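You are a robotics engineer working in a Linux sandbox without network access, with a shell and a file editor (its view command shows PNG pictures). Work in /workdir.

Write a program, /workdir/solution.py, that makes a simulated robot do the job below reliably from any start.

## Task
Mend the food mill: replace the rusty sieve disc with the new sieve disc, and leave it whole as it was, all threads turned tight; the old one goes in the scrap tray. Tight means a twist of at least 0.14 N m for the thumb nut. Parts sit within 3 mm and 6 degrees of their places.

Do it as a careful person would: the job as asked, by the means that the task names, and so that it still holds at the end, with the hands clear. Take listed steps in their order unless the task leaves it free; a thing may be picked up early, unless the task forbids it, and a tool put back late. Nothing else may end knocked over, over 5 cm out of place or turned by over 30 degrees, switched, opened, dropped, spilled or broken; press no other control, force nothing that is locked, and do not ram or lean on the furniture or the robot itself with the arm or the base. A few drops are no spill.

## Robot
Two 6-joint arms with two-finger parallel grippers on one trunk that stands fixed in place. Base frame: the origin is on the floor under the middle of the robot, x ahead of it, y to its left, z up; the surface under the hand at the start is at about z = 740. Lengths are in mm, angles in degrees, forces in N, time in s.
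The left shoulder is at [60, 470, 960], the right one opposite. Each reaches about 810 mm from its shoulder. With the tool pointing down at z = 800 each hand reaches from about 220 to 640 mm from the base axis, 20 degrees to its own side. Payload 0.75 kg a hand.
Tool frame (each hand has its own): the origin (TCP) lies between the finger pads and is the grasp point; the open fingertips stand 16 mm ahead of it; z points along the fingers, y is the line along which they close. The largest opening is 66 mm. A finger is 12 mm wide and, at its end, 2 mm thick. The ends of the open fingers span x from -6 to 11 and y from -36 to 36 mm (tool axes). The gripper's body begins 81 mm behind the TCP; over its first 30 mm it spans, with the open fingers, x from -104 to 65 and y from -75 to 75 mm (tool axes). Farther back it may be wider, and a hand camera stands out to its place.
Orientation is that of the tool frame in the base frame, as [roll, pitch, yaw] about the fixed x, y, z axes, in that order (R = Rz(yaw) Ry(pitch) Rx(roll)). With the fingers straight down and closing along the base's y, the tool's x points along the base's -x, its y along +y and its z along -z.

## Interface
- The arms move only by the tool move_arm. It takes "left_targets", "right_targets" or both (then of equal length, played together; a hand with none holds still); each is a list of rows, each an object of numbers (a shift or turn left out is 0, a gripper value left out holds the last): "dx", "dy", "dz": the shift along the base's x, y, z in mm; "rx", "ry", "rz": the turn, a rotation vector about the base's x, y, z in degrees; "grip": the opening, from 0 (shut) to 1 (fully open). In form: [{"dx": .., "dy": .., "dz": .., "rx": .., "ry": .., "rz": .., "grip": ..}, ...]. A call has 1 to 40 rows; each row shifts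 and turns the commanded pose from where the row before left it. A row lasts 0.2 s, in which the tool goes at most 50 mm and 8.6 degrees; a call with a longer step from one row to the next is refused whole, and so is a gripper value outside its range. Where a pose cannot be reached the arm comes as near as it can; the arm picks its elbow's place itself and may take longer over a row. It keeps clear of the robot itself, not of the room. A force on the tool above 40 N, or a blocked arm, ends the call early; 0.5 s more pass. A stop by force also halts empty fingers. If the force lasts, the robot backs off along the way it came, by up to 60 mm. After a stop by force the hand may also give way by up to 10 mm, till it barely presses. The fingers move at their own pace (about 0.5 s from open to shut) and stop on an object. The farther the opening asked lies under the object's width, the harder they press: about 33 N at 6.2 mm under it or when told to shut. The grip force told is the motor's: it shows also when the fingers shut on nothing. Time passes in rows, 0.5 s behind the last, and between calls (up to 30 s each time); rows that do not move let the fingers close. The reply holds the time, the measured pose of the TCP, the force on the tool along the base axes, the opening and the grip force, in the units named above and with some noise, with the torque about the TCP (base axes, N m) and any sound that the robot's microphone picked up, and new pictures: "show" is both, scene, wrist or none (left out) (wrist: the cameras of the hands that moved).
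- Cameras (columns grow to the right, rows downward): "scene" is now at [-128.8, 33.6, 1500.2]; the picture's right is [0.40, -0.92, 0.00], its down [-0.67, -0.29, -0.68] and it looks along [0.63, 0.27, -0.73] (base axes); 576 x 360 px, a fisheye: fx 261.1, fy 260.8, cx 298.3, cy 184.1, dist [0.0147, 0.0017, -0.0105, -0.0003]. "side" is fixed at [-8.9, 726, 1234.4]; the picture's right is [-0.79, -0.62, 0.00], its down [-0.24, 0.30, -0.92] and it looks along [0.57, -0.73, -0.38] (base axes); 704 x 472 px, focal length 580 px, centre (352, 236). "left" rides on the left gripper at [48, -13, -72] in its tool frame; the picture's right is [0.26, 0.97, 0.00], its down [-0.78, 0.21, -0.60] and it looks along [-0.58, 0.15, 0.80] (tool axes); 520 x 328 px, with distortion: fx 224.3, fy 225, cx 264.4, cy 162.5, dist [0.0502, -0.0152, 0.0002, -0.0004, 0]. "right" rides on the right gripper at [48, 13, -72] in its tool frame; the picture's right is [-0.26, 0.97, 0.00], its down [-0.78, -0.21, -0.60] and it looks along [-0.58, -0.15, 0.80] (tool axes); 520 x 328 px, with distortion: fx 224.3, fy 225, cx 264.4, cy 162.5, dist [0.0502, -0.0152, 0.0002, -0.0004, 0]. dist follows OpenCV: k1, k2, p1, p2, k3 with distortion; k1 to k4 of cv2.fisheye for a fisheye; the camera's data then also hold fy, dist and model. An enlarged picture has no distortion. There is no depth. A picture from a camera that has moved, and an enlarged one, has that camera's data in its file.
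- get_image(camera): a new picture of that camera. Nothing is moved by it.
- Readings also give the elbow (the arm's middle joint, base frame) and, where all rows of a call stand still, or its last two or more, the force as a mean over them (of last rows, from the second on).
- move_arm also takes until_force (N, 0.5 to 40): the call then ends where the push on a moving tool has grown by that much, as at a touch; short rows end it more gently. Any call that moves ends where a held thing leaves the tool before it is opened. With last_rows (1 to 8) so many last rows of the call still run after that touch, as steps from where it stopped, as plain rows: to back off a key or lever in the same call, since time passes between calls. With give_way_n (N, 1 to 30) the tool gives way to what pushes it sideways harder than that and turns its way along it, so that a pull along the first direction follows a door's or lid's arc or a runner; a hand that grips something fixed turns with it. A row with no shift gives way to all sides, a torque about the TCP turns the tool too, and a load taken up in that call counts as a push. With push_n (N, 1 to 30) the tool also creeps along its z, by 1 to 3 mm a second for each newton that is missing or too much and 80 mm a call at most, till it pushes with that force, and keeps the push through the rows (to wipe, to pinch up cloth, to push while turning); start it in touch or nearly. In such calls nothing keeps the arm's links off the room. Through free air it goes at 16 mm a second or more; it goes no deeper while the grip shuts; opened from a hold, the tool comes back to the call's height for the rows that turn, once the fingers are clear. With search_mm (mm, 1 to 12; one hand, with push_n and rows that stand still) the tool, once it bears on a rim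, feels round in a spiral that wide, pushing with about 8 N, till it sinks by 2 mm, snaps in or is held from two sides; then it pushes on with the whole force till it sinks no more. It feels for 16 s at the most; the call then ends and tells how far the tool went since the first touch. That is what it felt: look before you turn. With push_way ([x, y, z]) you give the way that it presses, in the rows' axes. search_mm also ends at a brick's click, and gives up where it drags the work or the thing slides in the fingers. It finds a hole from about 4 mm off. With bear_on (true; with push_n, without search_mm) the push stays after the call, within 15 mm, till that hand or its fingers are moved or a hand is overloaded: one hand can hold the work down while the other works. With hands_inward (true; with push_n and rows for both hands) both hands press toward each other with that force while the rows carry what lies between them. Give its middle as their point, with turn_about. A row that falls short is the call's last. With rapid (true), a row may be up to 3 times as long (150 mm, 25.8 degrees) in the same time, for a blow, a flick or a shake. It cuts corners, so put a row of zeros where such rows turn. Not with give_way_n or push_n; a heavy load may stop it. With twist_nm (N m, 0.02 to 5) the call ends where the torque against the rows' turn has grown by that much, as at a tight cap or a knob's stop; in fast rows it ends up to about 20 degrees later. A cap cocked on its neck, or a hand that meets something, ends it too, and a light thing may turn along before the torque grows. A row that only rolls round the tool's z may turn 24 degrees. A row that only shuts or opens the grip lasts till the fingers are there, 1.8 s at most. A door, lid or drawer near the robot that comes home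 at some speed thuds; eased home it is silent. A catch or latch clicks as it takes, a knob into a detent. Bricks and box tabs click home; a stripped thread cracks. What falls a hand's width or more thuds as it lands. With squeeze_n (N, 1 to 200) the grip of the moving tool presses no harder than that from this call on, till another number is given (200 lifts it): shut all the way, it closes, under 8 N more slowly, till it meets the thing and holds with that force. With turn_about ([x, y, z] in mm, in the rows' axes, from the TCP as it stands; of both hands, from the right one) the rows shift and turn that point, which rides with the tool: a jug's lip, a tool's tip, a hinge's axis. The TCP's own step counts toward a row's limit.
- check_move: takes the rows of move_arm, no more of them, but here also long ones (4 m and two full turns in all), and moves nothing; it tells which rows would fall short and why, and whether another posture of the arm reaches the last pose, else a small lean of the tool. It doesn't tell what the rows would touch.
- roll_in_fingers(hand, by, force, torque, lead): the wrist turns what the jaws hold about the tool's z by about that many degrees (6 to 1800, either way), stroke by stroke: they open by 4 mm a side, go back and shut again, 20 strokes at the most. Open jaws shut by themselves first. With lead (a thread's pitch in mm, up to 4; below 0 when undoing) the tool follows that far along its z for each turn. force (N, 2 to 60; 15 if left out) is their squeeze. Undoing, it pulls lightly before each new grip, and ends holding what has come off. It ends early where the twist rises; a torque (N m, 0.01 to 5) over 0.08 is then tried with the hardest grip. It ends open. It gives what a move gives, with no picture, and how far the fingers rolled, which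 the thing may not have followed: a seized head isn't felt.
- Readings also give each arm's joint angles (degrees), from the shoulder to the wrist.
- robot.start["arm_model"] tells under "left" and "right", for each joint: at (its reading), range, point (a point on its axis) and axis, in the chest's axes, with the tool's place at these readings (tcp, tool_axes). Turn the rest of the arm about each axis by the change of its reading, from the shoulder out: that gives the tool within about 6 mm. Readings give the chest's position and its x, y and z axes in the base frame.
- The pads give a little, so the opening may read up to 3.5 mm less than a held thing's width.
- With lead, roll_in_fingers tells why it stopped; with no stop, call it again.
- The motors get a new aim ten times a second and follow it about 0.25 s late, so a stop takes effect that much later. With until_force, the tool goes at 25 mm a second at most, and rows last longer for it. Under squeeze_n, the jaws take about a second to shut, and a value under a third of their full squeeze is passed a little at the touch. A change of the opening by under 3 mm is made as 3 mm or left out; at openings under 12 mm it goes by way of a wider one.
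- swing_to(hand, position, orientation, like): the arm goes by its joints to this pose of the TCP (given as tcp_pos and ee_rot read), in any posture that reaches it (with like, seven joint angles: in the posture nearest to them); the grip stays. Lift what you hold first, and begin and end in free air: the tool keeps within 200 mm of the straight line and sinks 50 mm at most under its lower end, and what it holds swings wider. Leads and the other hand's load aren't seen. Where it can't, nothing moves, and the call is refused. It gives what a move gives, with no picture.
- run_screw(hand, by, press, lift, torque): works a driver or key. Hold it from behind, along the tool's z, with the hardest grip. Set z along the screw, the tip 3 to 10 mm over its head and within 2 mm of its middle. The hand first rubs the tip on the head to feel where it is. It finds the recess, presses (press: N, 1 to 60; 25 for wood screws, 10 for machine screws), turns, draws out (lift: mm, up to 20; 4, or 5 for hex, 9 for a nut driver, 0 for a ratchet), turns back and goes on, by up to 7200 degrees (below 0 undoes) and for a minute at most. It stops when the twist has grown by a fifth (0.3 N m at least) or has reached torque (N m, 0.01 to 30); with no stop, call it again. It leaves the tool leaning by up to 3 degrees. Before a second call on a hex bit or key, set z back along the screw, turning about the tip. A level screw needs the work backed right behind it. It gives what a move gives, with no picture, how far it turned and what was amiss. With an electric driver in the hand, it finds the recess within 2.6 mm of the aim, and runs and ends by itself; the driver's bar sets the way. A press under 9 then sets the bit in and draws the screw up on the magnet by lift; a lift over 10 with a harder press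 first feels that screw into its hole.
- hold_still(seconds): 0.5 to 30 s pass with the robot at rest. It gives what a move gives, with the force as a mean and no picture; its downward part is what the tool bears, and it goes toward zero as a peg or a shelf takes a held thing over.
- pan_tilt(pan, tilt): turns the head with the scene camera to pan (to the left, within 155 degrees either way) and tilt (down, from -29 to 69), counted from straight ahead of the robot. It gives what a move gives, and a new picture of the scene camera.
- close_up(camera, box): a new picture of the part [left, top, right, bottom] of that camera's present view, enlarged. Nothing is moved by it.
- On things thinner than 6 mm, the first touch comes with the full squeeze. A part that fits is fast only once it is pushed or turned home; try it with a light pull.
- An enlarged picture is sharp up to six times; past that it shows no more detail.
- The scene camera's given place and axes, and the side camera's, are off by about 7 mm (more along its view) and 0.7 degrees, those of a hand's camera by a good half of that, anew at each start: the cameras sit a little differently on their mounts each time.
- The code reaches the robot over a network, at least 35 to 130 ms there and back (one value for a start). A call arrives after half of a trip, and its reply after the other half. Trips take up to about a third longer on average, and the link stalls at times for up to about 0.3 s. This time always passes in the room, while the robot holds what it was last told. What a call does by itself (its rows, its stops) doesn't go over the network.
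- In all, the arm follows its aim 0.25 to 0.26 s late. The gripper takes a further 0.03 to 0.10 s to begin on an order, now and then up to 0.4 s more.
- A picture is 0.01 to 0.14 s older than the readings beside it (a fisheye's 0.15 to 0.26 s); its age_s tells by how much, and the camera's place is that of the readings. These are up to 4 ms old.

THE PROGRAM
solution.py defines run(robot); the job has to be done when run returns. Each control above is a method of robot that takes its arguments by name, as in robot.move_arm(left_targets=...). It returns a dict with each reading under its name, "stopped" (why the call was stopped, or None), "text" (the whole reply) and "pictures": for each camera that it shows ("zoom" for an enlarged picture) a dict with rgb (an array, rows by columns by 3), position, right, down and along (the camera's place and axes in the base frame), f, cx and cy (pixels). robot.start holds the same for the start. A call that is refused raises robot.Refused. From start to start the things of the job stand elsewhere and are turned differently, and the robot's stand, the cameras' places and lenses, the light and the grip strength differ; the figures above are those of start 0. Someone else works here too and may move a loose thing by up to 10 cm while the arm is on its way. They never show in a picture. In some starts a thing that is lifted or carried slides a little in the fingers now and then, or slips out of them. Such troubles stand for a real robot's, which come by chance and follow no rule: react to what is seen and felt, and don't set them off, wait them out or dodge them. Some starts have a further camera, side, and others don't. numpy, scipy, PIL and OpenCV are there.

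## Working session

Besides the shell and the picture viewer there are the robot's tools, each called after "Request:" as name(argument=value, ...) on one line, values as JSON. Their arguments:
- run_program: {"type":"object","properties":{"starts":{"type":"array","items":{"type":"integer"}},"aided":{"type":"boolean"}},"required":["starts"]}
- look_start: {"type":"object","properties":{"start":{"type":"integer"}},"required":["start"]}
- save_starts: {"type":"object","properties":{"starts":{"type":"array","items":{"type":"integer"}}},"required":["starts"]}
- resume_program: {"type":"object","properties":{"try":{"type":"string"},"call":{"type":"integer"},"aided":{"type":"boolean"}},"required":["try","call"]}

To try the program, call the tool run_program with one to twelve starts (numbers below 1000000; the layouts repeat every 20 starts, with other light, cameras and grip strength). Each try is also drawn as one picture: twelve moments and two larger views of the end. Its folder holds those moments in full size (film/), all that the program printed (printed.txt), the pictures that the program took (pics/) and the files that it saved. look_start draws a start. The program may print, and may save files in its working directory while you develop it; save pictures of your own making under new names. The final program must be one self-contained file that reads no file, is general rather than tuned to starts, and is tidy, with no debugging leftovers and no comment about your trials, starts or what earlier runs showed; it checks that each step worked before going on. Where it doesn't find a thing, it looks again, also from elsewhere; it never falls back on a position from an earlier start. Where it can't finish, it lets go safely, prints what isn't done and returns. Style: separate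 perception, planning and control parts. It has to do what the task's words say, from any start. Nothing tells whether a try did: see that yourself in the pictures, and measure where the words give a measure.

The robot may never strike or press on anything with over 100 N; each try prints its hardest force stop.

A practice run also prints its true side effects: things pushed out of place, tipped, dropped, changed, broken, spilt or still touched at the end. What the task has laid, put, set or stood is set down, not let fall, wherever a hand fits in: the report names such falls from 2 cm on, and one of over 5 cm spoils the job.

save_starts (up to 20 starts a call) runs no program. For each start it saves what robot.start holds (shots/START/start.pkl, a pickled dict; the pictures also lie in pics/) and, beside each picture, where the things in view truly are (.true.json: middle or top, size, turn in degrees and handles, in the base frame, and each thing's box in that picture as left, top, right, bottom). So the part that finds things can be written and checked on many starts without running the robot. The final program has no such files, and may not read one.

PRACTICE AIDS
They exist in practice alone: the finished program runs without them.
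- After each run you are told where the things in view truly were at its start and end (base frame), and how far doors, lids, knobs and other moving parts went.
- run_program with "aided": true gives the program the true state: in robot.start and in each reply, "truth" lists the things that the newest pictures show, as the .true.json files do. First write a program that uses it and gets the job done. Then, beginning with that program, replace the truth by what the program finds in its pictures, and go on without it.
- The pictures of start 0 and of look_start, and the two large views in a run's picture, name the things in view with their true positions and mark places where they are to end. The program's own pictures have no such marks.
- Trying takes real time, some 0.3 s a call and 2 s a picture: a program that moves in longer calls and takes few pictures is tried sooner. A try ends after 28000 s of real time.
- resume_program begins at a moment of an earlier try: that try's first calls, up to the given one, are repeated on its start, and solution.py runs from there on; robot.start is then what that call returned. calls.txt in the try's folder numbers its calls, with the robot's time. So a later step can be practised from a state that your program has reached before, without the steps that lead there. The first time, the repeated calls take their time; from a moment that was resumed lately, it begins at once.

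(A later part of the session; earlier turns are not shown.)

```bash
cd /workdir; cat src/d_fit.py
```

```text
# =============================================================================
# Perception: fitting shapes to the edges in pictures
# =============================================================================

def freedom(shift, yaw=0.0, height=0.0, lean=0.0):
    """The steps (rows of shift and turn) by which a thing may lie off a guess."""
    steps = np.diag([shift, shift, height, lean, lean, yaw]).astype(float)
    return steps[steps.any(1)]


def play(part, at, shifts, turns, pivot):
    """Steps made of some shifts, and of turns about a point; a round part shows no turn about its axis."""
    turns = np.vstack([turns, 0.8 * np.linalg.norm(turns[0]) * at[:3, 2]]) if part.period else np.array(turns)
    return np.vstack([np.c_[shifts, np.zeros((3, 3))], np.c_[np.radians(np.cross(turns, at[:3, 3] - pivot)), turns]])


def slips(part, tool):
    """The steps by which a part may have slid between the pads."""
    x, y, z = tool[:3, :3].T
    return play(part, part.pose, [6 * x, y, 6 * z], [12 * y, 2 * np.cross(y, part.pose[:3, 2])], carry(tool, PAD))


def wobble(part, at, shift, angle):
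    """The steps by which a fallen part may lie off a guess."""
    return play(part, at, shift * np.eye(3), angle * at[:3, :2].T, carry(at, part.middle))


def edge_tensor(view):
    """For each pixel, the products of the colour gradients: xx, xy and yy."""
    if view.tensor is None:
        levels = cv2.GaussianBlur(np.log(view.rgb.astype(np.float32) + 20), (0, 0), 0.9)
        levels -= 0.4 * levels.mean(2, keepdims=True)
        x, y = (cv2.Sobel(levels, cv2.CV_32F, *order) / 8 for order in ((1, 0), (0, 1)))
        view.tensor = np.dstack([(x * x).sum(2), (x * y).sum(2), (y * y).sum(2)])
    return view.tensor


def in_sight(view, points, others):
    """Which of these points a view shows, past some shapes at their poses and past the hands."""
    seen = view.inside(view.project(points), 2)
    covers = [(other, place, -0.1) for other, place in others] + [(*body, 0.5) for body in view.hands]
    for other, place, margin in covers:
        back = inverse(place)
        seen[seen] = ~other.hides(carry(back, view.eye), carry(back, points[seen]), margin)
    return seen


def seen_edges(shape, at, view, others):
    """The shape's edge points that a view shows, as Shape.edges gives them, in base axes."""
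    points, across, along, lengths = shape.edges(carry(inverse(at), view.eye))
    points, across, along = carry(at, points), across @ at[:3, :3].T, along @ at[:3, :3].T
    seen = in_sight(view, points, others) & (lengths > 0.1)
    return points[seen], across[seen], along[seen], lengths[seen]


def edge_peaks(view, points, across, along, reach, count):
    """The strongest edges of a picture that run like the model's: their offsets in mm, and strengths."""
    pixels = view.project(points)
    stride, tangent = (10 * (view.project(points + 0.1 * way) - pixels) for way in (across, along))
    tangent = unit(tangent)
    step = 0.7 / np.median(np.linalg.norm(stride, axis=1))
    offsets = np.arange(-int(reach / step) - 3, int(reach / step) + 4) * step
    lines = pixels[:, None] + offsets[:, None] * stride[:, None]
    xx, xy, yy = sum(sample(edge_tensor(view), lines + k * tangent[:, None])
                     for k in (-1.5, 0, 1.5)).transpose(2, 0, 1) / 3
    tx, ty = tangent[:, :1], tangent[:, 1:]
    askew = np.maximum(xx * tx * tx + 2 * xy * tx * ty + yy * ty * ty, 0)
    level = np.sqrt(np.maximum(xx + yy - askew, 0))
    before, here, after = level[:, :-2], level[:, 1:-1], level[:, 2:]
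    clear = np.maximum(level - 1.3 * np.sqrt(askew), 0)[:, 1:-1] * ((here > before) & (here >= after))
    best = np.argsort(-clear, 1)[:, :count]
    places = offsets[1:-1] + step * 0.5 * (after - before) / np.maximum(2 * here - before - after, 1e-9)
    places, clear = (np.take_along_axis(values, best, 1) for values in (places, clear))
    places, clear = (np.pad(values, ((0, 0), (0, count - best.shape[1]))) for values in (places, clear))
    return np.where(clear > 0, places, 0), clear / (clear + 0.025)


class Match:
    """A shape's edges at one pose, with the pictures' edges near each."""

    def __init__(self, shape, at, views, steps, others, reach=None):
        slopes, blur, weights, offsets, strengths = ([] for _ in range(5))
        for view in views:
            points, across, along, lengths = seen_edges(shape, at, view, others)
            if len(points) < 5:
                continue
            slopes.append(np.c_[across, np.radians(np.cross(points - at[:3, 3], across))] @ steps.T)
            far = reach or np.percentile(np.linalg.norm(slopes[-1], axis=1), 90) + 1
            blur.append(np.hypot(0.35, 0.6 / view.scale(points)))
            weights.append(lengths / blur[-1] ** 2)
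            found = edge_peaks(view, points, across, along, far, 4 if reach else 12)
            offsets.append(found[0])
            strengths.append(found[1])
        self.empty = not slopes
        if slopes:
            self.slopes, self.blur, self.weights, self.offsets, self.strengths = (
                np.concatenate(values) for values in (slopes, blur, weights, offsets, strengths))
            self.weights *= 24 / (self.weights @ self.blur ** 2)

    def nearness(self, moves, blur):
        """How well each peak lies on its model edge after these moves, and the gaps."""
        gaps = self.offsets - moves[..., None]
        return self.strengths * np.exp(-0.5 * (gaps / blur[:, None]) ** 2), gaps

    def support(self, amounts):
        """The share of the edges that the pictures confirm."""
        return self.nearness(amounts @ self.slopes.T, self.blur)[0].max(-1) @ self.weights / self.weights.sum()

    def improve(self, amounts, blur, taken=0.0):
        """One step toward the peaks, for rows of amounts of the free steps beyond those taken."""
        nearness, gaps = self.nearness(amounts @ self.slopes.T, np.hypot(self.blur, blur))
        nearness *= self.strengths
        gaps = (nearness ** 2 * gaps).sum(-1) / ((nearness ** 2).sum(-1) + 1e-12)
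        weighed = (nearness.max(-1) * self.weights)[..., None] * self.slopes
        normal = weighed.transpose(0, 2, 1) @ self.slopes + 2 * np.eye(self.slopes.shape[1])
        pull = (weighed * gaps[..., None]).sum(1) - 2 * (amounts + taken)
        return amounts + np.linalg.solve(normal, pull[..., None])[..., 0]

    def guesses(self, count):
        """The most promising amounts of the free steps, from a search over all their range."""
        sizes = np.sqrt(self.weights @ self.slopes ** 2 / self.weights.sum())
        blur = 0.4
        while np.prod(2 * np.round(sizes / blur / 1.5) + 1) > 12000:
            blur *= 1.15
        ranges = [np.linspace(-1, 1, 2 * n + 1) * min(n, 1) for n in np.round(sizes / blur / 1.5).astype(int)]
        grid = np.stack(np.meshgrid(*ranges), -1).reshape(-1, len(sizes))
        half = int(np.abs(self.offsets).max() / blur * 2) + 4
        table = self.nearness(np.arange(-half, half + 1)[:, None] * blur / 2, np.hypot(self.blur, blur))[0].max(-1)
        table = (table - table.mean(0)).astype(np.float32)
        columns = np.arange(len(self.weights))
        scores = np.concatenate([
            table[np.clip(np.rint(part @ self.slopes.T * (2 / blur)).astype(int) + half, 0, 2 * half), columns]
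            @ self.weights for part in np.array_split(grid, len(grid) // 500 + 1)])
        found = grid[np.argsort(-scores)[:40]]
        for share in (1, 1, 0.5, 0.5, 0, 0, 0):
            found = self.improve(found, share * blur)
        chosen = []
        for amounts in found[np.argsort(-self.support(found))]:
            if all(np.linalg.norm((amounts - other) * sizes) > 1.0 for other in chosen):
                chosen.append(amounts)
        return chosen[:count]


def fit(shape, guess, views, steps, others=(), tries=2):
    """The pose near a guess at which a shape fits the pictures best, and its support."""
    match = Match(shape, guess, views, steps, others)
    best = guess, 0.0
    for taken in [] if match.empty else match.guesses(tries):
        at, support = displaced(guess, taken @ steps), 0.0
        for blur in (0.5, 0.0):
            near = Match(shape, at, views, steps, others, reach=2.5)
            if near.empty:
                break
            amounts = np.zeros((1, len(steps)))
            for _ in range(6):
                amounts = near.improve(amounts, blur, taken)
            taken = taken + amounts[0]
            at, support = displaced(at, amounts[0] @ steps), near.support(amounts)[0]
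        if support > best[1]:
            best = at, support
    return best


def scan(thing, view, rests, spots, spacing, count):
    """The poses, of all rests at all spots, at which a thing's outline best frames its colour."""
    blur = 0.4 * spacing * view.scale(spots.mean(0))
    tinted, filled = (cv2.GaussianBlur(colour_mask(view, colour).astype(np.float32), (0, 0), blur)
                      for colour in (thing.colour, "any"))
    mask = (tinted + filled) / 2
    tiles = np.unique(spots[:, :2] // 160, axis=0, return_inverse=True)[1].ravel()
    found = []
    for tile in (spots[tiles == index] for index in range(tiles.max() + 1)):
        middle = tile.mean(0)
        for rest in rests:
            core = carry(rest, (0, 0, 0.45 * thing.height)) + tile[None]
            likely = tile[sample(tinted, view.project(core))[0] > 0.15]
            if not len(likely):
                continue
            at = shifted(rest, middle)
            eye = carry(inverse(at), view.eye)
            points, across, _, lengths = thing.shape.edges(eye)
            outer = ~thing.shape.hides(eye, eye + 2 * (points + 0.7 * spacing * across - eye))
            sums = np.cumsum(lengths * outer)
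            picks = np.searchsorted(sums, (np.arange(48) + 0.5) / 48 * sums[-1])
            inside, outside = (
                sample(mask, view.project(carry(at, points[picks] + way * spacing * across[picks])
                                          + (likely - middle)[:, None])).mean(1) for way in (-0.7, 0.7))
            found.append(((inside - outside).max(), shifted(rest, likely[(inside - outside).argmax()])))
    found.sort(key=lambda entry: -entry[0])
    chosen = []
    for score, at in found:
        if score > max(0.15, 0.5 * found[0][0]) and len(chosen) < count and not any(
                alike(thing, at, other, 3 * spacing, 20) for other in chosen):
            chosen.append(at)
    return chosen


class Cloud:
    """The space in and over the bowl, and how much each cell of it shows a colour from all sides."""

    SPACING, LOW, HIGH, EMPTY = 3.0, np.array([-120, -120, 30]), np.array([120, 120, 171]), -0.6

    def __init__(self, colour, views, bowl, others):
        self.bowl, self.cells = bowl, lattice(self.LOW, self.HIGH, self.SPACING)
        self.size = ((self.HIGH - self.LOW) / self.SPACING).astype(int) + 1
        points, heights = carry(bowl, self.cells), self.cells[:, 2]
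        tints = np.array([sample(tint(view, colour), view.project(points).reshape(self.size[0], -1, 2)).ravel()
                          for view in views])
        free = np.linalg.norm(self.cells[:, :2], axis=1) < np.where(heights > RIM, 115, inner_radius(heights))
        likely = free & ((tints > 0).sum(0) >= 2)
        seen = np.array([in_sight(view, points[likely], others) for view in views])
        votes = np.minimum(tints, 1.5 * tints)[:, likely] * seen
        self.evidence = np.full(len(points), self.EMPTY)
        self.evidence[likely] = np.maximum(votes.sum(0) / (seen.sum(0) + 1), self.EMPTY)

    def poses(self, part, count):
        """Poses at which a part fills the coloured space, best first; found by a random search."""
        chance, random = np.maximum(self.evidence, 0) ** 2, np.random.default_rng(0)
        if np.count_nonzero(chance) < 20:
            return []
        core, shell = (random.choice(points, 100) - part.middle for points in (part.core, part.shape.layer(-5, -2.5)))

        def score(turns, places):
            points = np.vstack([core, shell]) @ turns.transpose(0, 2, 1) + places[:, None]
            cells = np.clip(np.rint((points - self.LOW) / self.SPACING).astype(int), 0, self.size - 1)
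            values = self.evidence.reshape(self.size)[tuple(cells.transpose(2, 0, 1))]
            return values[:, :100].mean(1) - 0.4 * values[:, 100:].mean(1)

        turns = Rotation.from_quat(random.normal(size=(20000, 4))).as_matrix()
        places = (random.choice(self.cells, len(turns), p=chance / chance.sum())
                  - np.einsum("nij,nj->ni", turns, random.choice(core, len(turns))))
        keep = np.argsort(-score(turns, places))[:600]
        turns, places, scores = turns[keep], places[keep], score(turns[keep], places[keep])
        for size in np.geomspace(1, 0.2, 50):
            new_turns = Rotation.from_rotvec(random.normal(0, 0.25 * size, places.shape)).as_matrix() @ turns
            new_places = places + random.normal(0, 4 * size, places.shape)
            new_scores = score(new_turns, new_places)
            better = new_scores > scores
            turns[better], places[better], scores[better] = new_turns[better], new_places[better], new_scores[better]
        chosen = []
        for i in np.argsort(-scores):
            at = self.bowl @ pose(places[i], turns[i]) @ pose(-part.middle)
            if len(chosen) < count and not any(alike(part, at, other, 8, 20) for other in chosen):
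                chosen.append(at)
        return chosen


def every_way_up(part, guesses):
    """Poses of a round part at the first few places of some guesses, with its axis in all directions."""
    spots = []
    for spot in (carry(at, part.middle) for at in guesses):
        if all(np.linalg.norm(spot - other) > 12 for other in spots):
            spots.append(spot)
    return [pose(spot, turn((0, 0, azimuth)) @ turn((0, lean, 0))) @ pose(-part.middle)
            for spot in spots[:3] for lean in range(0, 181, 30)
            for azimuth in np.linspace(0, 360, int(1 + 11 * np.sin(np.radians(lean))), endpoint=False)]


def fit_fallen(part, guesses, views, others):
    """The best fit of a fallen part from some rough guesses, and its support; it lies on something, not in it."""
    space, found = Space(others), [(at, 0.0) for at in guesses]
    for shift, angle in ((8, 16), (4, 10), (2, 5)):
        found = [max(fit(part.shape, at, views, wobble(part, at, shift, angle), others, 1 + (shift < 8)),
                     (at, support), key=lambda entry: entry[1]) for at, support in found]
        borne = [entry for entry in found if -4 - shift < space.room([(part.shape, entry[0])], 8) < shift / 2 + 1.5]
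        found = sorted(borne, key=lambda entry: -entry[1])[:5]
    return found[0] if found else (None, 0.0)


def alike(thing, first, second, shift, angle):
    """Whether two poses of a thing differ by less than this, its symmetry aside."""
    between = inverse(first) @ second
    twist = abs(wrap(yaw_of(between), thing.period)) if thing.period else 0.0
    return np.linalg.norm(between[:3, 3]) < shift and max(lean_of(between), twist) < angle


def nearest_alike(thing, at, former):
    """Of the poses that look like this one, that which is turned least from a former one."""
    twist = yaw_of(inverse(at) @ former)
    return at @ upright(0, 0, 0, twist - wrap(twist, thing.period) if thing.period else twist)


def grid(low, high, spacing, height=BENCH):
    xs, ys = (np.arange(a, b + 1e-6, spacing) for a, b in zip(low[:2], high[:2]))
    return np.stack(np.meshgrid(xs, ys, [height]), -1).reshape(-1, 3)


def rests_of(thing):
    """The ways in which a thing can lie on the bench, as poses at the origin; upright first."""
    if not thing.seat:
        return [np.eye(4)]
    corners = thing.shape.corners
    hulls = [ConvexHull(solid.corners) for solid in thing.shape.solids]
    centre = np.average([hull.points.mean(0) for hull in hulls], axis=0, weights=[hull.volume for hull in hulls])
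    hull, rests = ConvexHull(corners), [np.eye(4)]
    for plane in hull.equations:
        face = corners[np.abs(corners @ plane[:3] + plane[3]) < 0.8]
        rotation = Rotation.align_vectors([-UP], [plane[:3]])[0].as_matrix()
        rim = cv2.convexHull((face @ rotation.T)[:, :2].astype(np.float32))
        stable = cv2.pointPolygonTest(rim, tuple((rotation @ centre)[:2]), True) > -1
        if stable and not any(same_rest(thing, rotation[2], rest[2, :3]) for rest in rests):
            rests.append(pose(-plane[3] * UP, rotation))
    return rests


def same_rest(thing, first, second):
    """Whether two ways up, in a thing's frame, are about the same but for its symmetry."""
    twist = azimuth_of(first) - azimuth_of(second)
    return first @ turn((0, 0, twist - (wrap(twist, thing.period) if thing.period else 0))) @ second > np.cos(0.3)


class Scene:
    """What is known of the things on the bench."""

    def __init__(self):
        self.bowl = Thing("food mill", bowl_shape(), "any", 360)
        self.bowl.core = Shape(HANDLE).layer(0.5, np.inf)
        self.tray = Thing("scrap tray", tray_shape(), "steel", 90)
        self.leaflet = Thing("leaflet", leaflet_shape(), "steel", 360)
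        self.old = Thing("rusty disc", disc_shape(), "rust", 0, seat=33, grip=15, width=20.2)
        self.new = Thing("new disc", disc_shape(), "steel", 0, seat=33, grip=15, width=20.2)
        self.paddle = Thing("paddle", paddle_shape(), "steel", 120, seat=37, grip=66, width=18.2,
                            holds=[(0, 0, 78), (0, 0, 52)], bore=22.7)
        self.bridge = Thing("bridge", bridge_shape(), "any", 180, seat=92, grip=12.5, width=31.9,
                            holds=[(0, 0, 16.5), (0, 0, 8)], passes=(125, 103))
        self.crank = Thing("crank", crank_shape(), "red", 360, seat=125, grip=12.5, width=23.6,
                           holds=[(0, 0, 8), KNOB])
        self.nut = Thing("thumb nut", nut_shape(), "black", 0, seat=146, grip=11.5, width=29.9,
                         holds=[(0, 0, 8)], rest=6, passes=(TIP,))
        self.parts = [self.old, self.new, self.paddle, self.bridge, self.crank, self.nut]
        self.things = [self.bowl, self.tray, self.leaflet, *self.parts]

    def placed(self, *left_out):
        return [thing.placed for thing in self.things if thing.pose is not None and thing not in left_out]

    def seat(self, part):
        return self.bowl.pose @ upright(0, 0, part.seat, part.yaw_in_mill)

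    def carried_by(self, thing):
        return [part for part in self.parts if (part.in_mill or part.astray) and thing is self.bowl]

    def covered(self, thing, points, eye):
        """Which of these points the mill or the leaflet hides from an eye that looks for a thing."""
        hidden = np.zeros(len(points), bool)
        for other in (self.bowl, self.leaflet):
            if other is not thing and other.pose is not None:
                back = inverse(other.pose)
                hidden |= other.shape.hides(carry(back, eye), carry(back, points), 3)
        return hidden

    def evident(self, thing, at, views):
        """A weight for a pose, by how the views show a part, or the mill's red handle, in its colour there."""
        if thing.core is None:
            return 1.0
        points = carry(at, thing.core[::len(thing.core) // 300 + 1])
        seen = np.array([in_sight(view, points, self.placed(thing)) for view in views])
        tinted = np.array([sample(colour_mask(view, thing.colour if thing.seat else "red").astype(np.uint8),
                                  view.project(points)[None], False)[0] for view in views]) > 0
        shown = min((seen & tinted).mean(1).max() / 0.4, 1.0)
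        return shown if thing.seat else 1 + 0.25 * shown - (seen & ~tinted).mean(1).max() * (1 - shown)

    def put(self, thing, at):
        """Takes a thing to be at a pose; the mill takes its parts along."""
        if thing.pose is not None:
            at = nearest_alike(thing, at, thing.pose)
        for part in self.carried_by(thing):
            part.pose = at @ inverse(thing.pose) @ part.pose
        thing.pose = at

    def refit(self, thing, views, steps, least=0.33):
        """Fits a thing anew, round its known pose; False if the pictures don't confirm it."""
        at, support = fit(thing.shape, thing.pose, views, steps, self.placed(thing))
        if support >= least:
            self.put(thing, at)
        return support >= least

    def anchor(self, view):
        """Shifts a view so that it sees the mill just where that is known to be."""
        steps = np.c_[3 * view.pose[:3, :2].T, np.zeros((2, 3))]
        at, support = fit(*self.bowl.placed, [view], steps, self.placed(self.bowl), tries=1)
        if support > 0.4:
            view.pose = shifted(view.pose, (self.bowl.pose - at)[:3, 3])

    def follow_mill(self, views, shift):
        """Fits the mill anew, and makes the views agree on it."""
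        if not any(self.refit(self.bowl, [view], freedom(shift, shift / 2 + 1)) for view in views):
            raise Lost(self.bowl)
        if len(views) > 1:
            for view in views:
                self.anchor(view)
            self.refit(self.bowl, views, freedom(1, 1))

    def sightings(self, thing, views, rests, low=(215, -700), high=(820, 510)):
        """The poses that a thing may have, by each of these views alone: best first, with their support."""
        spacing = float(np.clip(thing.radius / 6, 3, 10))
        spots, found = grid(low, high, spacing), []
        for view, rest in itertools.product(views, rests):
            seen = spots[view.inside(view.project(spots), 10)]
            seen = seen[~self.covered(thing, seen + 0.4 * thing.height * UP, view.eye)]
            turns = [upright(0, 0, 0, yaw) @ rest
                     for yaw in np.arange(0, 360 if lean_of(rest) % 179 > 1 else max(thing.period, 1), 8)]
            for guess in scan(thing, view, turns, seen, spacing, 5 if rest is rests[0] else 3) if len(seen) else []:
                at, support = fit(thing.shape, guess, [view], freedom(1.3 * spacing, 6), self.placed(thing))
                found.append((at, support * self.evident(thing, at, [view])))
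        others = Space(self.placed(thing, *self.carried_by(thing)))
        return sorted((entry for entry in found if others.room([(thing.shape, entry[0])], 5, 0) > -12),
                      key=lambda entry: -entry[1])

    def identify(self, thing, views):
        """The pose near its known one at which a thing fits some close views best, and its support."""
        origin, others = thing.pose[:3, 3], self.placed(thing)
        reach = 35 + (thing.radius if thing.seat else 0)
        guesses = [at for at, _ in self.sightings(thing, views, rests_of(thing), origin - reach, origin + reach)[:8]]
        found = [fit(thing.shape, guess, views, freedom(3, 3, 3 * bool(thing.seat)), others) for guess in guesses]
        if thing.seat:
            flip = pose(thing.middle, turn((180, 0, 0))) @ pose(-thing.middle)
            at, support = fit_fallen(thing, guesses + [at @ flip for at in guesses if not thing.period], views, others)
            found += [(at, support - 0.04)] if support else []
        else:
            found.append(fit(*thing.placed, views, freedom(8, 5), others))
        return max(((at, support * self.evident(thing, at, views)) for at, support in found),
                   key=lambda entry: entry[1], default=(None, 0.0))

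    def fit_on_spindle(self, part, views, heights=(0,)):
        """The pose on the spindle at which a part fits some views best, and its support."""
        guesses = [self.seat(part) @ upright(0, 0, height, yaw) for height in heights
                   for yaw in wrap(np.arange(0, max(part.period, 1), 15), part.period or 360)]
        return max((fit(part.shape, guess, views, freedom(1, 9, 2, 3), self.placed(part), 1)
                    for guess in guesses), key=lambda entry: entry[1])

    def search_bowl(self, part, views):
        """Sees if a part is on the spindle, or else loose in or on the bowl; False if the views show neither."""
        needed = 0.22 if part.in_mill else 0.32
        threaded, support = self.fit_on_spindle(part, views, (0, 4, 8, 12))
        support *= self.evident(part, threaded, views)
        guesses = Cloud(part.colour, views, self.bowl.pose, self.placed(part)).poses(part, 30)
        guesses = every_way_up(part, guesses) if part.radius < 20 else guesses[:15]
        part.pose, loose_support = fit_fallen(part, guesses, views, self.placed(part))
        if loose_support < max(0.36, support + 0.04):
            part.pose = threaded if support > needed else None
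        if part.pose is None:
            part.in_mill = False
            return False
        shift, _, lean, _ = self.off_seat(part)
        part.in_mill = shift < 5 and lean < 20
        part.astray = not part.in_mill
        return True

    def off_seat(self, part):
        """A part's shift across the spindle, its height over its seat, its lean and its twist."""
        between = inverse(self.seat(part)) @ part.pose
        twist = wrap(yaw_of(between), part.period) if part.period else 0.0
        return np.linalg.norm(between[:2, 3]), between[2, 3], lean_of(between), twist

    def seated(self, part):
        """Whether a part lies as it should when it has been put on the spindle."""
        if not part.in_mill:
            return False
        shift, height, lean, twist = self.off_seat(part)
        return shift < 4 and height < part.rest + 2.5 and lean < 7 and (abs(twist) < 4 or part is self.crank)
```

```bash
cd /workdir; cat src/f_arm.py src/g_team.py src/h_eyes.py
```

```text
# =============================================================================
# Control: the arms
# =============================================================================

class Arm:
    """Drives one arm to true poses, making up for the sag and friction of its joints."""

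    SAG = np.array([0, 1.45, 0.5, 2.5, 2.5, 0])                 # for a lever of 500 mm
    FRICTION = np.array([0.14, 0.2, 0.37, 0.1, 0.22, 0.18])     # how far a joint trails its aim
    LOADED_FRICTION = np.array([0, 1.0, 0, 0, 0, 0])            # more for a lever of 500 mm
    LEARNING = np.array([0.2, 0.4, 0.2, 0.2, 0.2, 0.2])
    GIVE = np.array([0.35, 0.3, 0.3, 1.0, 1.0, 0])              # for a torque of 1 N m
    NOISE = np.array([0.02, 0.03, 0.04, 0.08, 0.08, 0.1])       # errors not worth a move

    def __init__(self, robot, side):
        self.robot, self.side = robot, side
        self.chain = Chain(robot.start, side)
        self.load = self.grasp = None       # the part that it holds, and the tool's pose on it
        self.take(robot.start)
        self.aim = self.q.copy()            # the joints of the commanded pose
        self.aim_known = False
        self.bias = np.zeros(6)             # added to the aim while the hand presses
        self.trim = np.zeros(6)             # the sag that the model leaves unexplained
        self.focus = np.zeros(3)            # the point, in the tool frame, that has to be exact

    def take(self, reply):
        """Takes the readings from a reply."""
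        side = self.side
        self.reply = reply
        self.opening = reply[side + "_width"]
        self.force = np.array(reply[side + "_force"])
        self.torque = np.array(reply[side + "_wrist_torque"])
        read = pose(reply[side + "_tcp_pos"],
                    Rotation.from_euler("xyz", reply[side + "_ee_rot"], degrees=True).as_matrix())
        self.q = self.chain.fused(np.array(reply[side + "_joint angles"])[Chain.JOINTS], read)
        if self.load:
            self.load.pose = self.tool @ inverse(self.grasp)
        return reply

    @property
    def tool(self):
        return self.chain.true_pose(self.q)

    @property
    def camera(self):
        return self.tool @ self.chain.mount()

    def bodies(self, tool):
        """The shapes and poses of the hand and its load, were the tool at this pose."""
        return hand_at(tool, self.opening) + ([(self.load.shape, tool @ inverse(self.grasp))] if self.load else [])

    def spine(self, q):
        """Points from the elbow to the fingers."""
        tool, points, _ = self.chain.forward(q)
        wrist = carry(tool, (0, 0, -200))
        return np.vstack([np.linspace(points[2], wrist, 8), np.linspace(wrist, tool[:3, 3], 6)])

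    def swing(self, q):
        """Lets the robot go to a posture, which makes its commanded pose known."""
        read = self.chain.read_pose(q)
        angles = Rotation.from_matrix(read[:3, :3]).as_euler("xyz", degrees=True)
        self.take(self.robot.swing_to(hand=self.side, position=read[:3, 3].tolist(),
                                      orientation=angles.tolist(), like=np.insert(q, 2, 0).tolist()))
        self.aim, self.aim_known = q.copy(), True

    def send(self, rows, **options):
        """Plays rows; False if the robot stopped them and set its aim where it stood."""
        for first in range(0, len(rows), 40):
            self.take(self.robot.move_arm(**{self.side + "_targets": rows[first:first + 40]}, **options))
            stopped = self.reply["stopped"] or "hand out of reach" in self.reply["text"]
            if stopped:
                self.bias = np.zeros(6)
                self.aim, self.aim_known = self.aim_for(self.q), False
            if self.load and (self.opening < self.load.width - 5 or "left the tool" in str(stopped)):
                part, self.load = self.load, None
                raise Dropped(part)
            if stopped:
                return False
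        return True

    def rows_to(self, aim):
        """Rows that bring the commanded pose to these joints."""
        step = difference(self.chain.read_pose(self.aim), self.chain.read_pose(aim))
        rolls = np.abs(aim - self.aim)[:5].max() < 0.01
        count = int(max(np.linalg.norm(step[:3]) / 48, np.linalg.norm(step[3:]) / (23.5 if rolls else 8.4))) + 1
        self.aim = aim
        return [dict(zip(("dx", "dy", "dz", "rx", "ry", "rz"), map(float, step / count)))] * count

    def aim_for(self, q, way=0.0):
        """The aim that brings the joints to q from the given ways, or rests them there."""
        tool, points, axes = self.chain.forward(q)
        lever = -np.cross(axes, carry(tool, (0, 0, -120)) - points)[:, 2] / 500
        lead = way * (self.FRICTION + self.LOADED_FRICTION * np.abs(lever))
        return q - self.SAG * lever - self.trim + self.bias + lead

    def follow(self, path, free=True, **options):
        """Moves through a list of joint readings; False if the robot stopped on the way."""
        if free and not self.aim_known:
            self.swing(self.aim_for(self.q))
        rows, last = [], self.q
        for q in path:
            way = np.clip((q - last) * len(path) / self.NOISE, -1, 1).astype(int)
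            if not rows and len(path) > 1:
                rows += self.rows_to(self.aim_for(last, way))
            rows += self.rows_to(self.aim_for(q, way))
            last = q
        rows += [{}] * 3 + self.rows_to(self.aim_for(last))
        if not self.send(rows, **options):
            return False
        if free:
            self.trim += self.LEARNING * np.abs(way) * np.clip(self.q - last, -0.8, 0.8)
        return True

    def line(self, target, step):
        """Joint readings along the straight way to a true pose."""
        start, path, q = self.tool, [], self.q
        way = difference(start, target)
        count = int(max(np.linalg.norm(way[:3]) / step, np.linalg.norm(way[3:]) / min(7, step / 2))) + 1
        for i in range(1, count + 1):
            q = self.chain.true_joints(displaced(start, way * i / count), q)
            if q is None:
                raise Trouble(f"the {self.side} arm can't reach its goal")
            path.append(q)
        return path

    def error(self, target):
        """Shift of the focus and turn of the tool that are left to a true pose."""
        focus = pose(self.focus)
        return difference(self.tool @ focus, target @ focus)

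    def correction(self, target, allowed):
        """Joint readings for a pose nearby. The shoulder, which sticks most, moves only if it has to."""
        tool, jacobian = self.chain.jacobian(self.q)
        jacobian[:3] += np.radians(np.cross(jacobian[3:].T, tool[:3, :3] @ self.focus)).T
        jacobian, error = jacobian / allowed[:, None], self.error(target) / allowed
        for used in ([1, 0, 1, 1, 1, 1], [1] * 6):
            terms = jacobian * used
            step = np.linalg.solve(terms.T @ terms + 0.1 * np.eye(6), terms.T @ error)
            if np.linalg.norm(error - terms @ step) < 0.7:
                break
        return self.q + step * 3 / max(np.abs(step).max(), 3)

    def settle(self, target, across=0.6, height=1.5, angle=0.7, tries=6):
        """Corrects the pose until it is on the target; gives the error in parts of what is allowed."""
        allowed = np.array([across, across, height, angle, angle, angle])
        for attempt in range(tries + 1):
            left = max(np.linalg.norm(part) for part in np.split(self.error(target) / allowed, [2, 3]))
            if left < 1 or attempt == tries:
                break
            self.follow([self.correction(target, allowed)])
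        return left

    def slide(self, target, step=25.0, **within):
        """Goes straight to a true pose."""
        self.follow(self.line(target, step))
        return self.settle(target, **within)

    def lower(self, target, past=8.0, step=7.0):
        """Goes down to a pose, and past it, until something bears; gives the height that is left."""
        above = -self.error(target)[2]
        while True:
            height = max(above - step, -past)
            self.follow(self.line(raised(target, height), step + 5), free=False)
            before, above = above, -self.error(target)[2]
            if before - above < 1.0 or (height == -past and above < 3 - past):
                break
        self.relax()
        return above

    def relax(self):
        self.bias = np.zeros(6)
        self.send(self.rows_to(self.aim_for(self.q)))

    def press(self, force):
        """Bears straight down on what it holds, until the bias is taken away."""
        newton = -self.GIVE * np.degrees(self.chain.jacobian(self.q)[1][2]) / 1000
        asked = force
        for _ in range(4):
            self.bias = asked * newton
            if not self.send(self.rows_to(self.aim_for(self.q)) + [{}] * 2) or self.force[2] > force - 2:
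                break
            asked += min(force - self.force[2], 0.4 * force)

    def grip(self, opening, squeeze=200):
        self.send([{"grip": float(np.clip(opening / OPEN, 0, 1))}], squeeze_n=squeeze)
        return self.opening

    def look(self, points=None, margin=0.0):
        """A picture from the hand's camera, enlarged round the points if there are any."""
        if points is None:
            reply = self.robot.get_image(camera=self.side)
            view = View(reply["pictures"][self.side])
        else:
            lens = View(self.robot.start["pictures"][self.side])
            lens.pose = self.camera
            reply = self.robot.close_up(camera=self.side, box=box_round(lens, points, margin))
            view = View(reply["pictures"]["zoom"])
        view.side, view.q = self.side, self.q
        view.pose = self.chain.true_camera(self.q, view.read_pose)
        view.hands = hand_at(view.pose @ inverse(self.chain.mount()), self.opening)[:2]
        return view


def box_round(lens, points, margin):
    """The part of a camera's view that holds the points, with a margin in mm."""
    points = np.asarray(points, float).reshape(-1, 3)
    pixels = lens.project(points) + 0.5
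    seen = pixels[:, 0] > -5e3
    size = np.array([lens.width, lens.height], float)
    if not seen.any():
        return [0.0, 0.0, *size.tolist()]
    rim = margin * lens.scale(points[seen]).max()
    low = np.clip(pixels[seen].min(0) - rim, 0, size)
    high = np.clip(pixels[seen].max(0) + rim, 0, size)
    half = np.maximum((high - low) / 2, size / 12)
    middle = np.clip((low + high) / 2, half, size - half)
    return np.r_[middle - half, middle + half].round(1).tolist()


class Team:
    """Both arms, and their ways round the things and round each other."""

    def __init__(self, robot, scene):
        self.scene = scene
        self.arms = [Arm(robot, "right"), Arm(robot, "left")]

    def other(self, arm):
        return self.arms[arm is self.arms[0]]

    def holder(self, part):
        return next((arm for arm in self.arms if arm.load is part), None)

    def nearest_first(self, point):
        """Both arms, an empty one before a laden one."""
        return sorted(self.arms, key=lambda arm: (bool(arm.load), np.linalg.norm(arm.chain.shoulder - point)))

    def things(self, *left_out):
        """The room that the robot's body and the things on the bench leave."""
        return Space([(BODY, np.eye(4))] + self.scene.placed(*left_out, *(arm.load for arm in self.arms)))

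    def gap(self, arm, q):
        """The room between an arm in a posture and the other one."""
        other = self.other(arm)
        return np.linalg.norm(arm.spine(q)[:, None] - other.spine(other.q), axis=2).min() - 155

    def way(self, arm, q):
        """A route to a posture, past the things and the other arm; or None."""
        other = self.other(arm)
        space = Space([(BODY, np.eye(4))] + self.scene.placed(arm.load, other.load) + other.bodies(other.tool))
        margin = LEEWAY if arm.load else 18.0

        def room(joints):
            return min(space.room(arm.bodies(arm.chain.true_pose(joints)), margin), self.gap(arm, joints))
        return route(arm.chain, room, arm.q, q, margin) if self.gap(arm, q) > 15 else None

    def travel(self, arm, q):
        """Brings an arm to a posture; the other one makes way if it has to."""
        if q is None:
            raise Trouble(f"the {arm.side} arm can't reach its goal")
        path, other = self.way(arm, q), self.other(arm)
        if not path:
            if not self.way(other, resting_posture(other.chain)):
                self.retire(arm)
            self.retire(other)
            path = self.way(arm, q)
        self.go(arm, path)

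    def go(self, arm, path):
        if not path:
            raise Trouble(f"there is no clear way for the {arm.side} arm")
        if not arm.follow(path):
            raise Trouble(f"the {arm.side} arm was stopped on its way")

    def retire(self, arm):
        if np.abs(arm.q - resting_posture(arm.chain)).max() > 3:
            self.go(arm, self.way(arm, resting_posture(arm.chain)))

    def rest(self):
        for arm in sorted(self.arms, key=lambda arm: not self.way(arm, resting_posture(arm.chain))):
            self.retire(arm)


# =============================================================================
# Looking: which pictures to take, and what to learn from them
# =============================================================================

class Eyes:
    """Takes pictures and keeps the scene up to date."""

    def __init__(self, robot, team, scene):
        self.robot, self.team, self.scene = robot, team, scene

    def look(self, arm, points=None, margin=12.0):
        view, other = arm.look(points, margin), self.team.other(arm)
        view.hands += hand_at(other.tool, other.opening)
        return view

    def overviews(self):
        """Enlarged pictures of the bench from the head, with the arms out of the way."""
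        self.team.rest()
        lens = View(self.robot.pan_tilt(pan=0, tilt=52)["pictures"]["scene"])
        return [View(self.robot.close_up(camera="scene", box=box_round(
            lens, box((220, 800), (y - 260, y + 260), (BENCH, BENCH + 100)), 0))["pictures"]["zoom"])
                for y in (-370, 0, 370)]

    def tour(self, middle):
        """Pictures of the bench from the hands, one after another, beginning near a point."""
        spots = grid((320, -520), (700, 360), 220)
        for spot in sorted(spots, key=lambda spot: np.linalg.norm(spot - middle)):
            for arm in self.team.nearest_first(spot):
                options = viewpoints(arm.chain, self.team.things(), spot, 330, (65,))
                if options:
                    self.team.travel(arm, max(options, key=lambda option: option[0])[2])
                    yield [self.look(arm)]
                    break

    def survey(self):
        """Finds the things, calibrates the arms, and learns how the mill is put together."""
        scene = self.scene
        for arm in self.team.arms:
            arm.swing(resting_posture(arm.chain))
        views = self.overviews()
        for thing in (scene.bowl, scene.leaflet, scene.tray, scene.new):
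            found = self.scene.sightings(thing, views, [np.eye(4)])
            if found and found[0][1] > 0.25:
                thing.pose = found[0][0]
        self.calibrate()
        views = self.confirm(scene.bowl)
        for part in (scene.bridge, scene.nut, scene.old, scene.crank, scene.paddle):
            part.in_mill, part.pose = True, scene.seat(part)
            if part in (scene.crank, scene.paddle):
                part.pose, _ = self.scene.fit_on_spindle(part, views)
                part.yaw_in_mill = yaw_of(inverse(scene.bowl.pose) @ part.pose)
        for thing in (scene.new, scene.tray):
            self.confirm(thing)

    def calibrate(self):
        views = []
        for arm in self.team.arms:
            for q in calibration_postures(arm.chain, self.team.things()):
                self.team.travel(arm, q)
                views.append(arm.look())
            self.team.travel(arm, resting_posture(arm.chain))
        if calibrate({arm.side: arm.chain for arm in self.team.arms}, views) > 0.6:
            raise Trouble("the hands' cameras could not be calibrated")

    def circle(self, thing, count, elevations):
        """Pictures of a thing's place from several sides, by a hand that can get there."""
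        middle = carry(thing.pose, (0, 0, thing.height / 2))
        for arm in self.team.nearest_first(middle):
            options = viewpoints(arm.chain, self.team.things(), middle, 190 + min(thing.radius, 100), elevations)
            options = [(comfort - 100 * self.scene.covered(thing, middle[None], eye)[0], azimuth_of(middle - eye), q)
                       for comfort, eye, q in options]
            views, sides = [], []
            while options and len(views) < count:
                _, side, q = max(options, key=lambda option: option[0] + 0.4 * min(
                    [90] + [abs(wrap(option[1] - side)) for side in sides]))
                self.team.travel(arm, q)
                sides.append(side)
                views.append(self.look(arm, thing.outline, 40 * (thing.radius < 150)))
            if views:
                return views
        return []

    def inspect(self, thing, elevations=(40, 55, 70)):
        """Has a close look at a thing; gives the views if they show it near its pose."""
        if thing.pose is None:
            return None
        views = self.circle(thing, 2, elevations)
        at, support = self.scene.identify(thing, views)
        if support < (0.4 if thing.seat else 0.33):
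            return None
        self.scene.put(thing, at)
        return views

    def peer(self, part):
        """Looks into the bowl from all sides for a part; gives the views if they show it."""
        scene = self.scene
        part.in_mill = part.in_mill and scene.off_seat(part)[1] < part.gates[0] - 3
        part.pose, part.astray = scene.seat(part) if part.in_mill else None, False
        views = self.circle(scene.bowl, 4, (55, 70))
        scene.follow_mill(views, 8)
        if scene.paddle.in_mill:
            scene.paddle.pose, _ = scene.fit_on_spindle(scene.paddle, views)
        return views if scene.search_bowl(part, views) else None

    def find(self, thing):
        """Looks all over for a thing that isn't where it was; gives the views that show it, or None."""
        def follow_up(views):
            for guess, support in self.scene.sightings(thing, views, rests_of(thing))[:4]:
                if support > 0.25 and all(np.linalg.norm(guess[:3, 3] - spot) > 35 for spot in tried):
                    tried.append(guess[:3, 3])
                    self.scene.put(thing, guess)
                    confirmed = self.inspect(thing)
                    if confirmed:
                        return confirmed

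        middle, tried = np.zeros(3) if thing.pose is None else thing.pose[:3, 3], []
        searches = [lambda: follow_up(self.overviews()), lambda: thing.seat and self.peer(thing)]
        over_bowl = thing.seat and (thing.pose is None or self.scene.off_seat(thing)[0] < 130)
        for search in searches[::-1] if over_bowl else searches:
            views = search()
            if views:
                return views
        return next(filter(None, map(follow_up, self.tour(middle))), None)

    def confirm(self, thing, elevations=(40, 55, 70)):
        """Close views of a thing, wherever it now is."""
        views = self.inspect(thing, elevations) or self.find(thing)
        if not views:
            raise Trouble(f"the {thing.name} is nowhere to be seen")
        return views

    def post(self, worker):
        """Has the other arm watch the top of the mill, across the worker's line of sight; None if it can't."""
        watcher = self.team.other(worker)
        top = carry(self.scene.bowl.pose, (0, 0, 140))
        along = azimuth_of(top - worker.camera[:3, 3])

        def crossing(eye):
            return abs(np.sin(np.radians(azimuth_of(top - eye) - along)))

        x, y, depth = carry(inverse(watcher.camera), top)
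        if 260 < depth < 350 and max(abs(x), abs(y + 0.25 * depth)) < 40 and crossing(watcher.camera[:3, 3]) > 0.7:
            return watcher
        options = viewpoints(watcher.chain, self.team.things(), top, 310, (20, 28))
        for _, _, q in sorted(options, key=lambda option: -option[0] - 30 * crossing(option[1])):
            path = self.team.gap(watcher, q) > 35 and self.team.way(watcher, q)
            if path:
                self.team.go(watcher, path)
                return watcher

    def watch(self, watcher, *parts):
        """A picture of the mill's upper half and of these parts."""
        top = carry(self.scene.bowl.pose, box((-100, 100), (-70, 70), (RIM,)))
        return self.look(watcher, np.vstack([top, carry(self.scene.bowl.pose, [(0, 0, TIP + 10)]),
                                             *[part.outline for part in parts]]), 5)

    def check_grip(self, arm, views, share=1.0):
        """Sees how the held part sits in the fingers; False if the views don't show it there."""
        part = arm.load
        if not self.scene.refit(part, views, share * slips(part, arm.tool), least=0.28):
            return False
        arm.grasp = inverse(part.pose) @ arm.tool
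        return True
```

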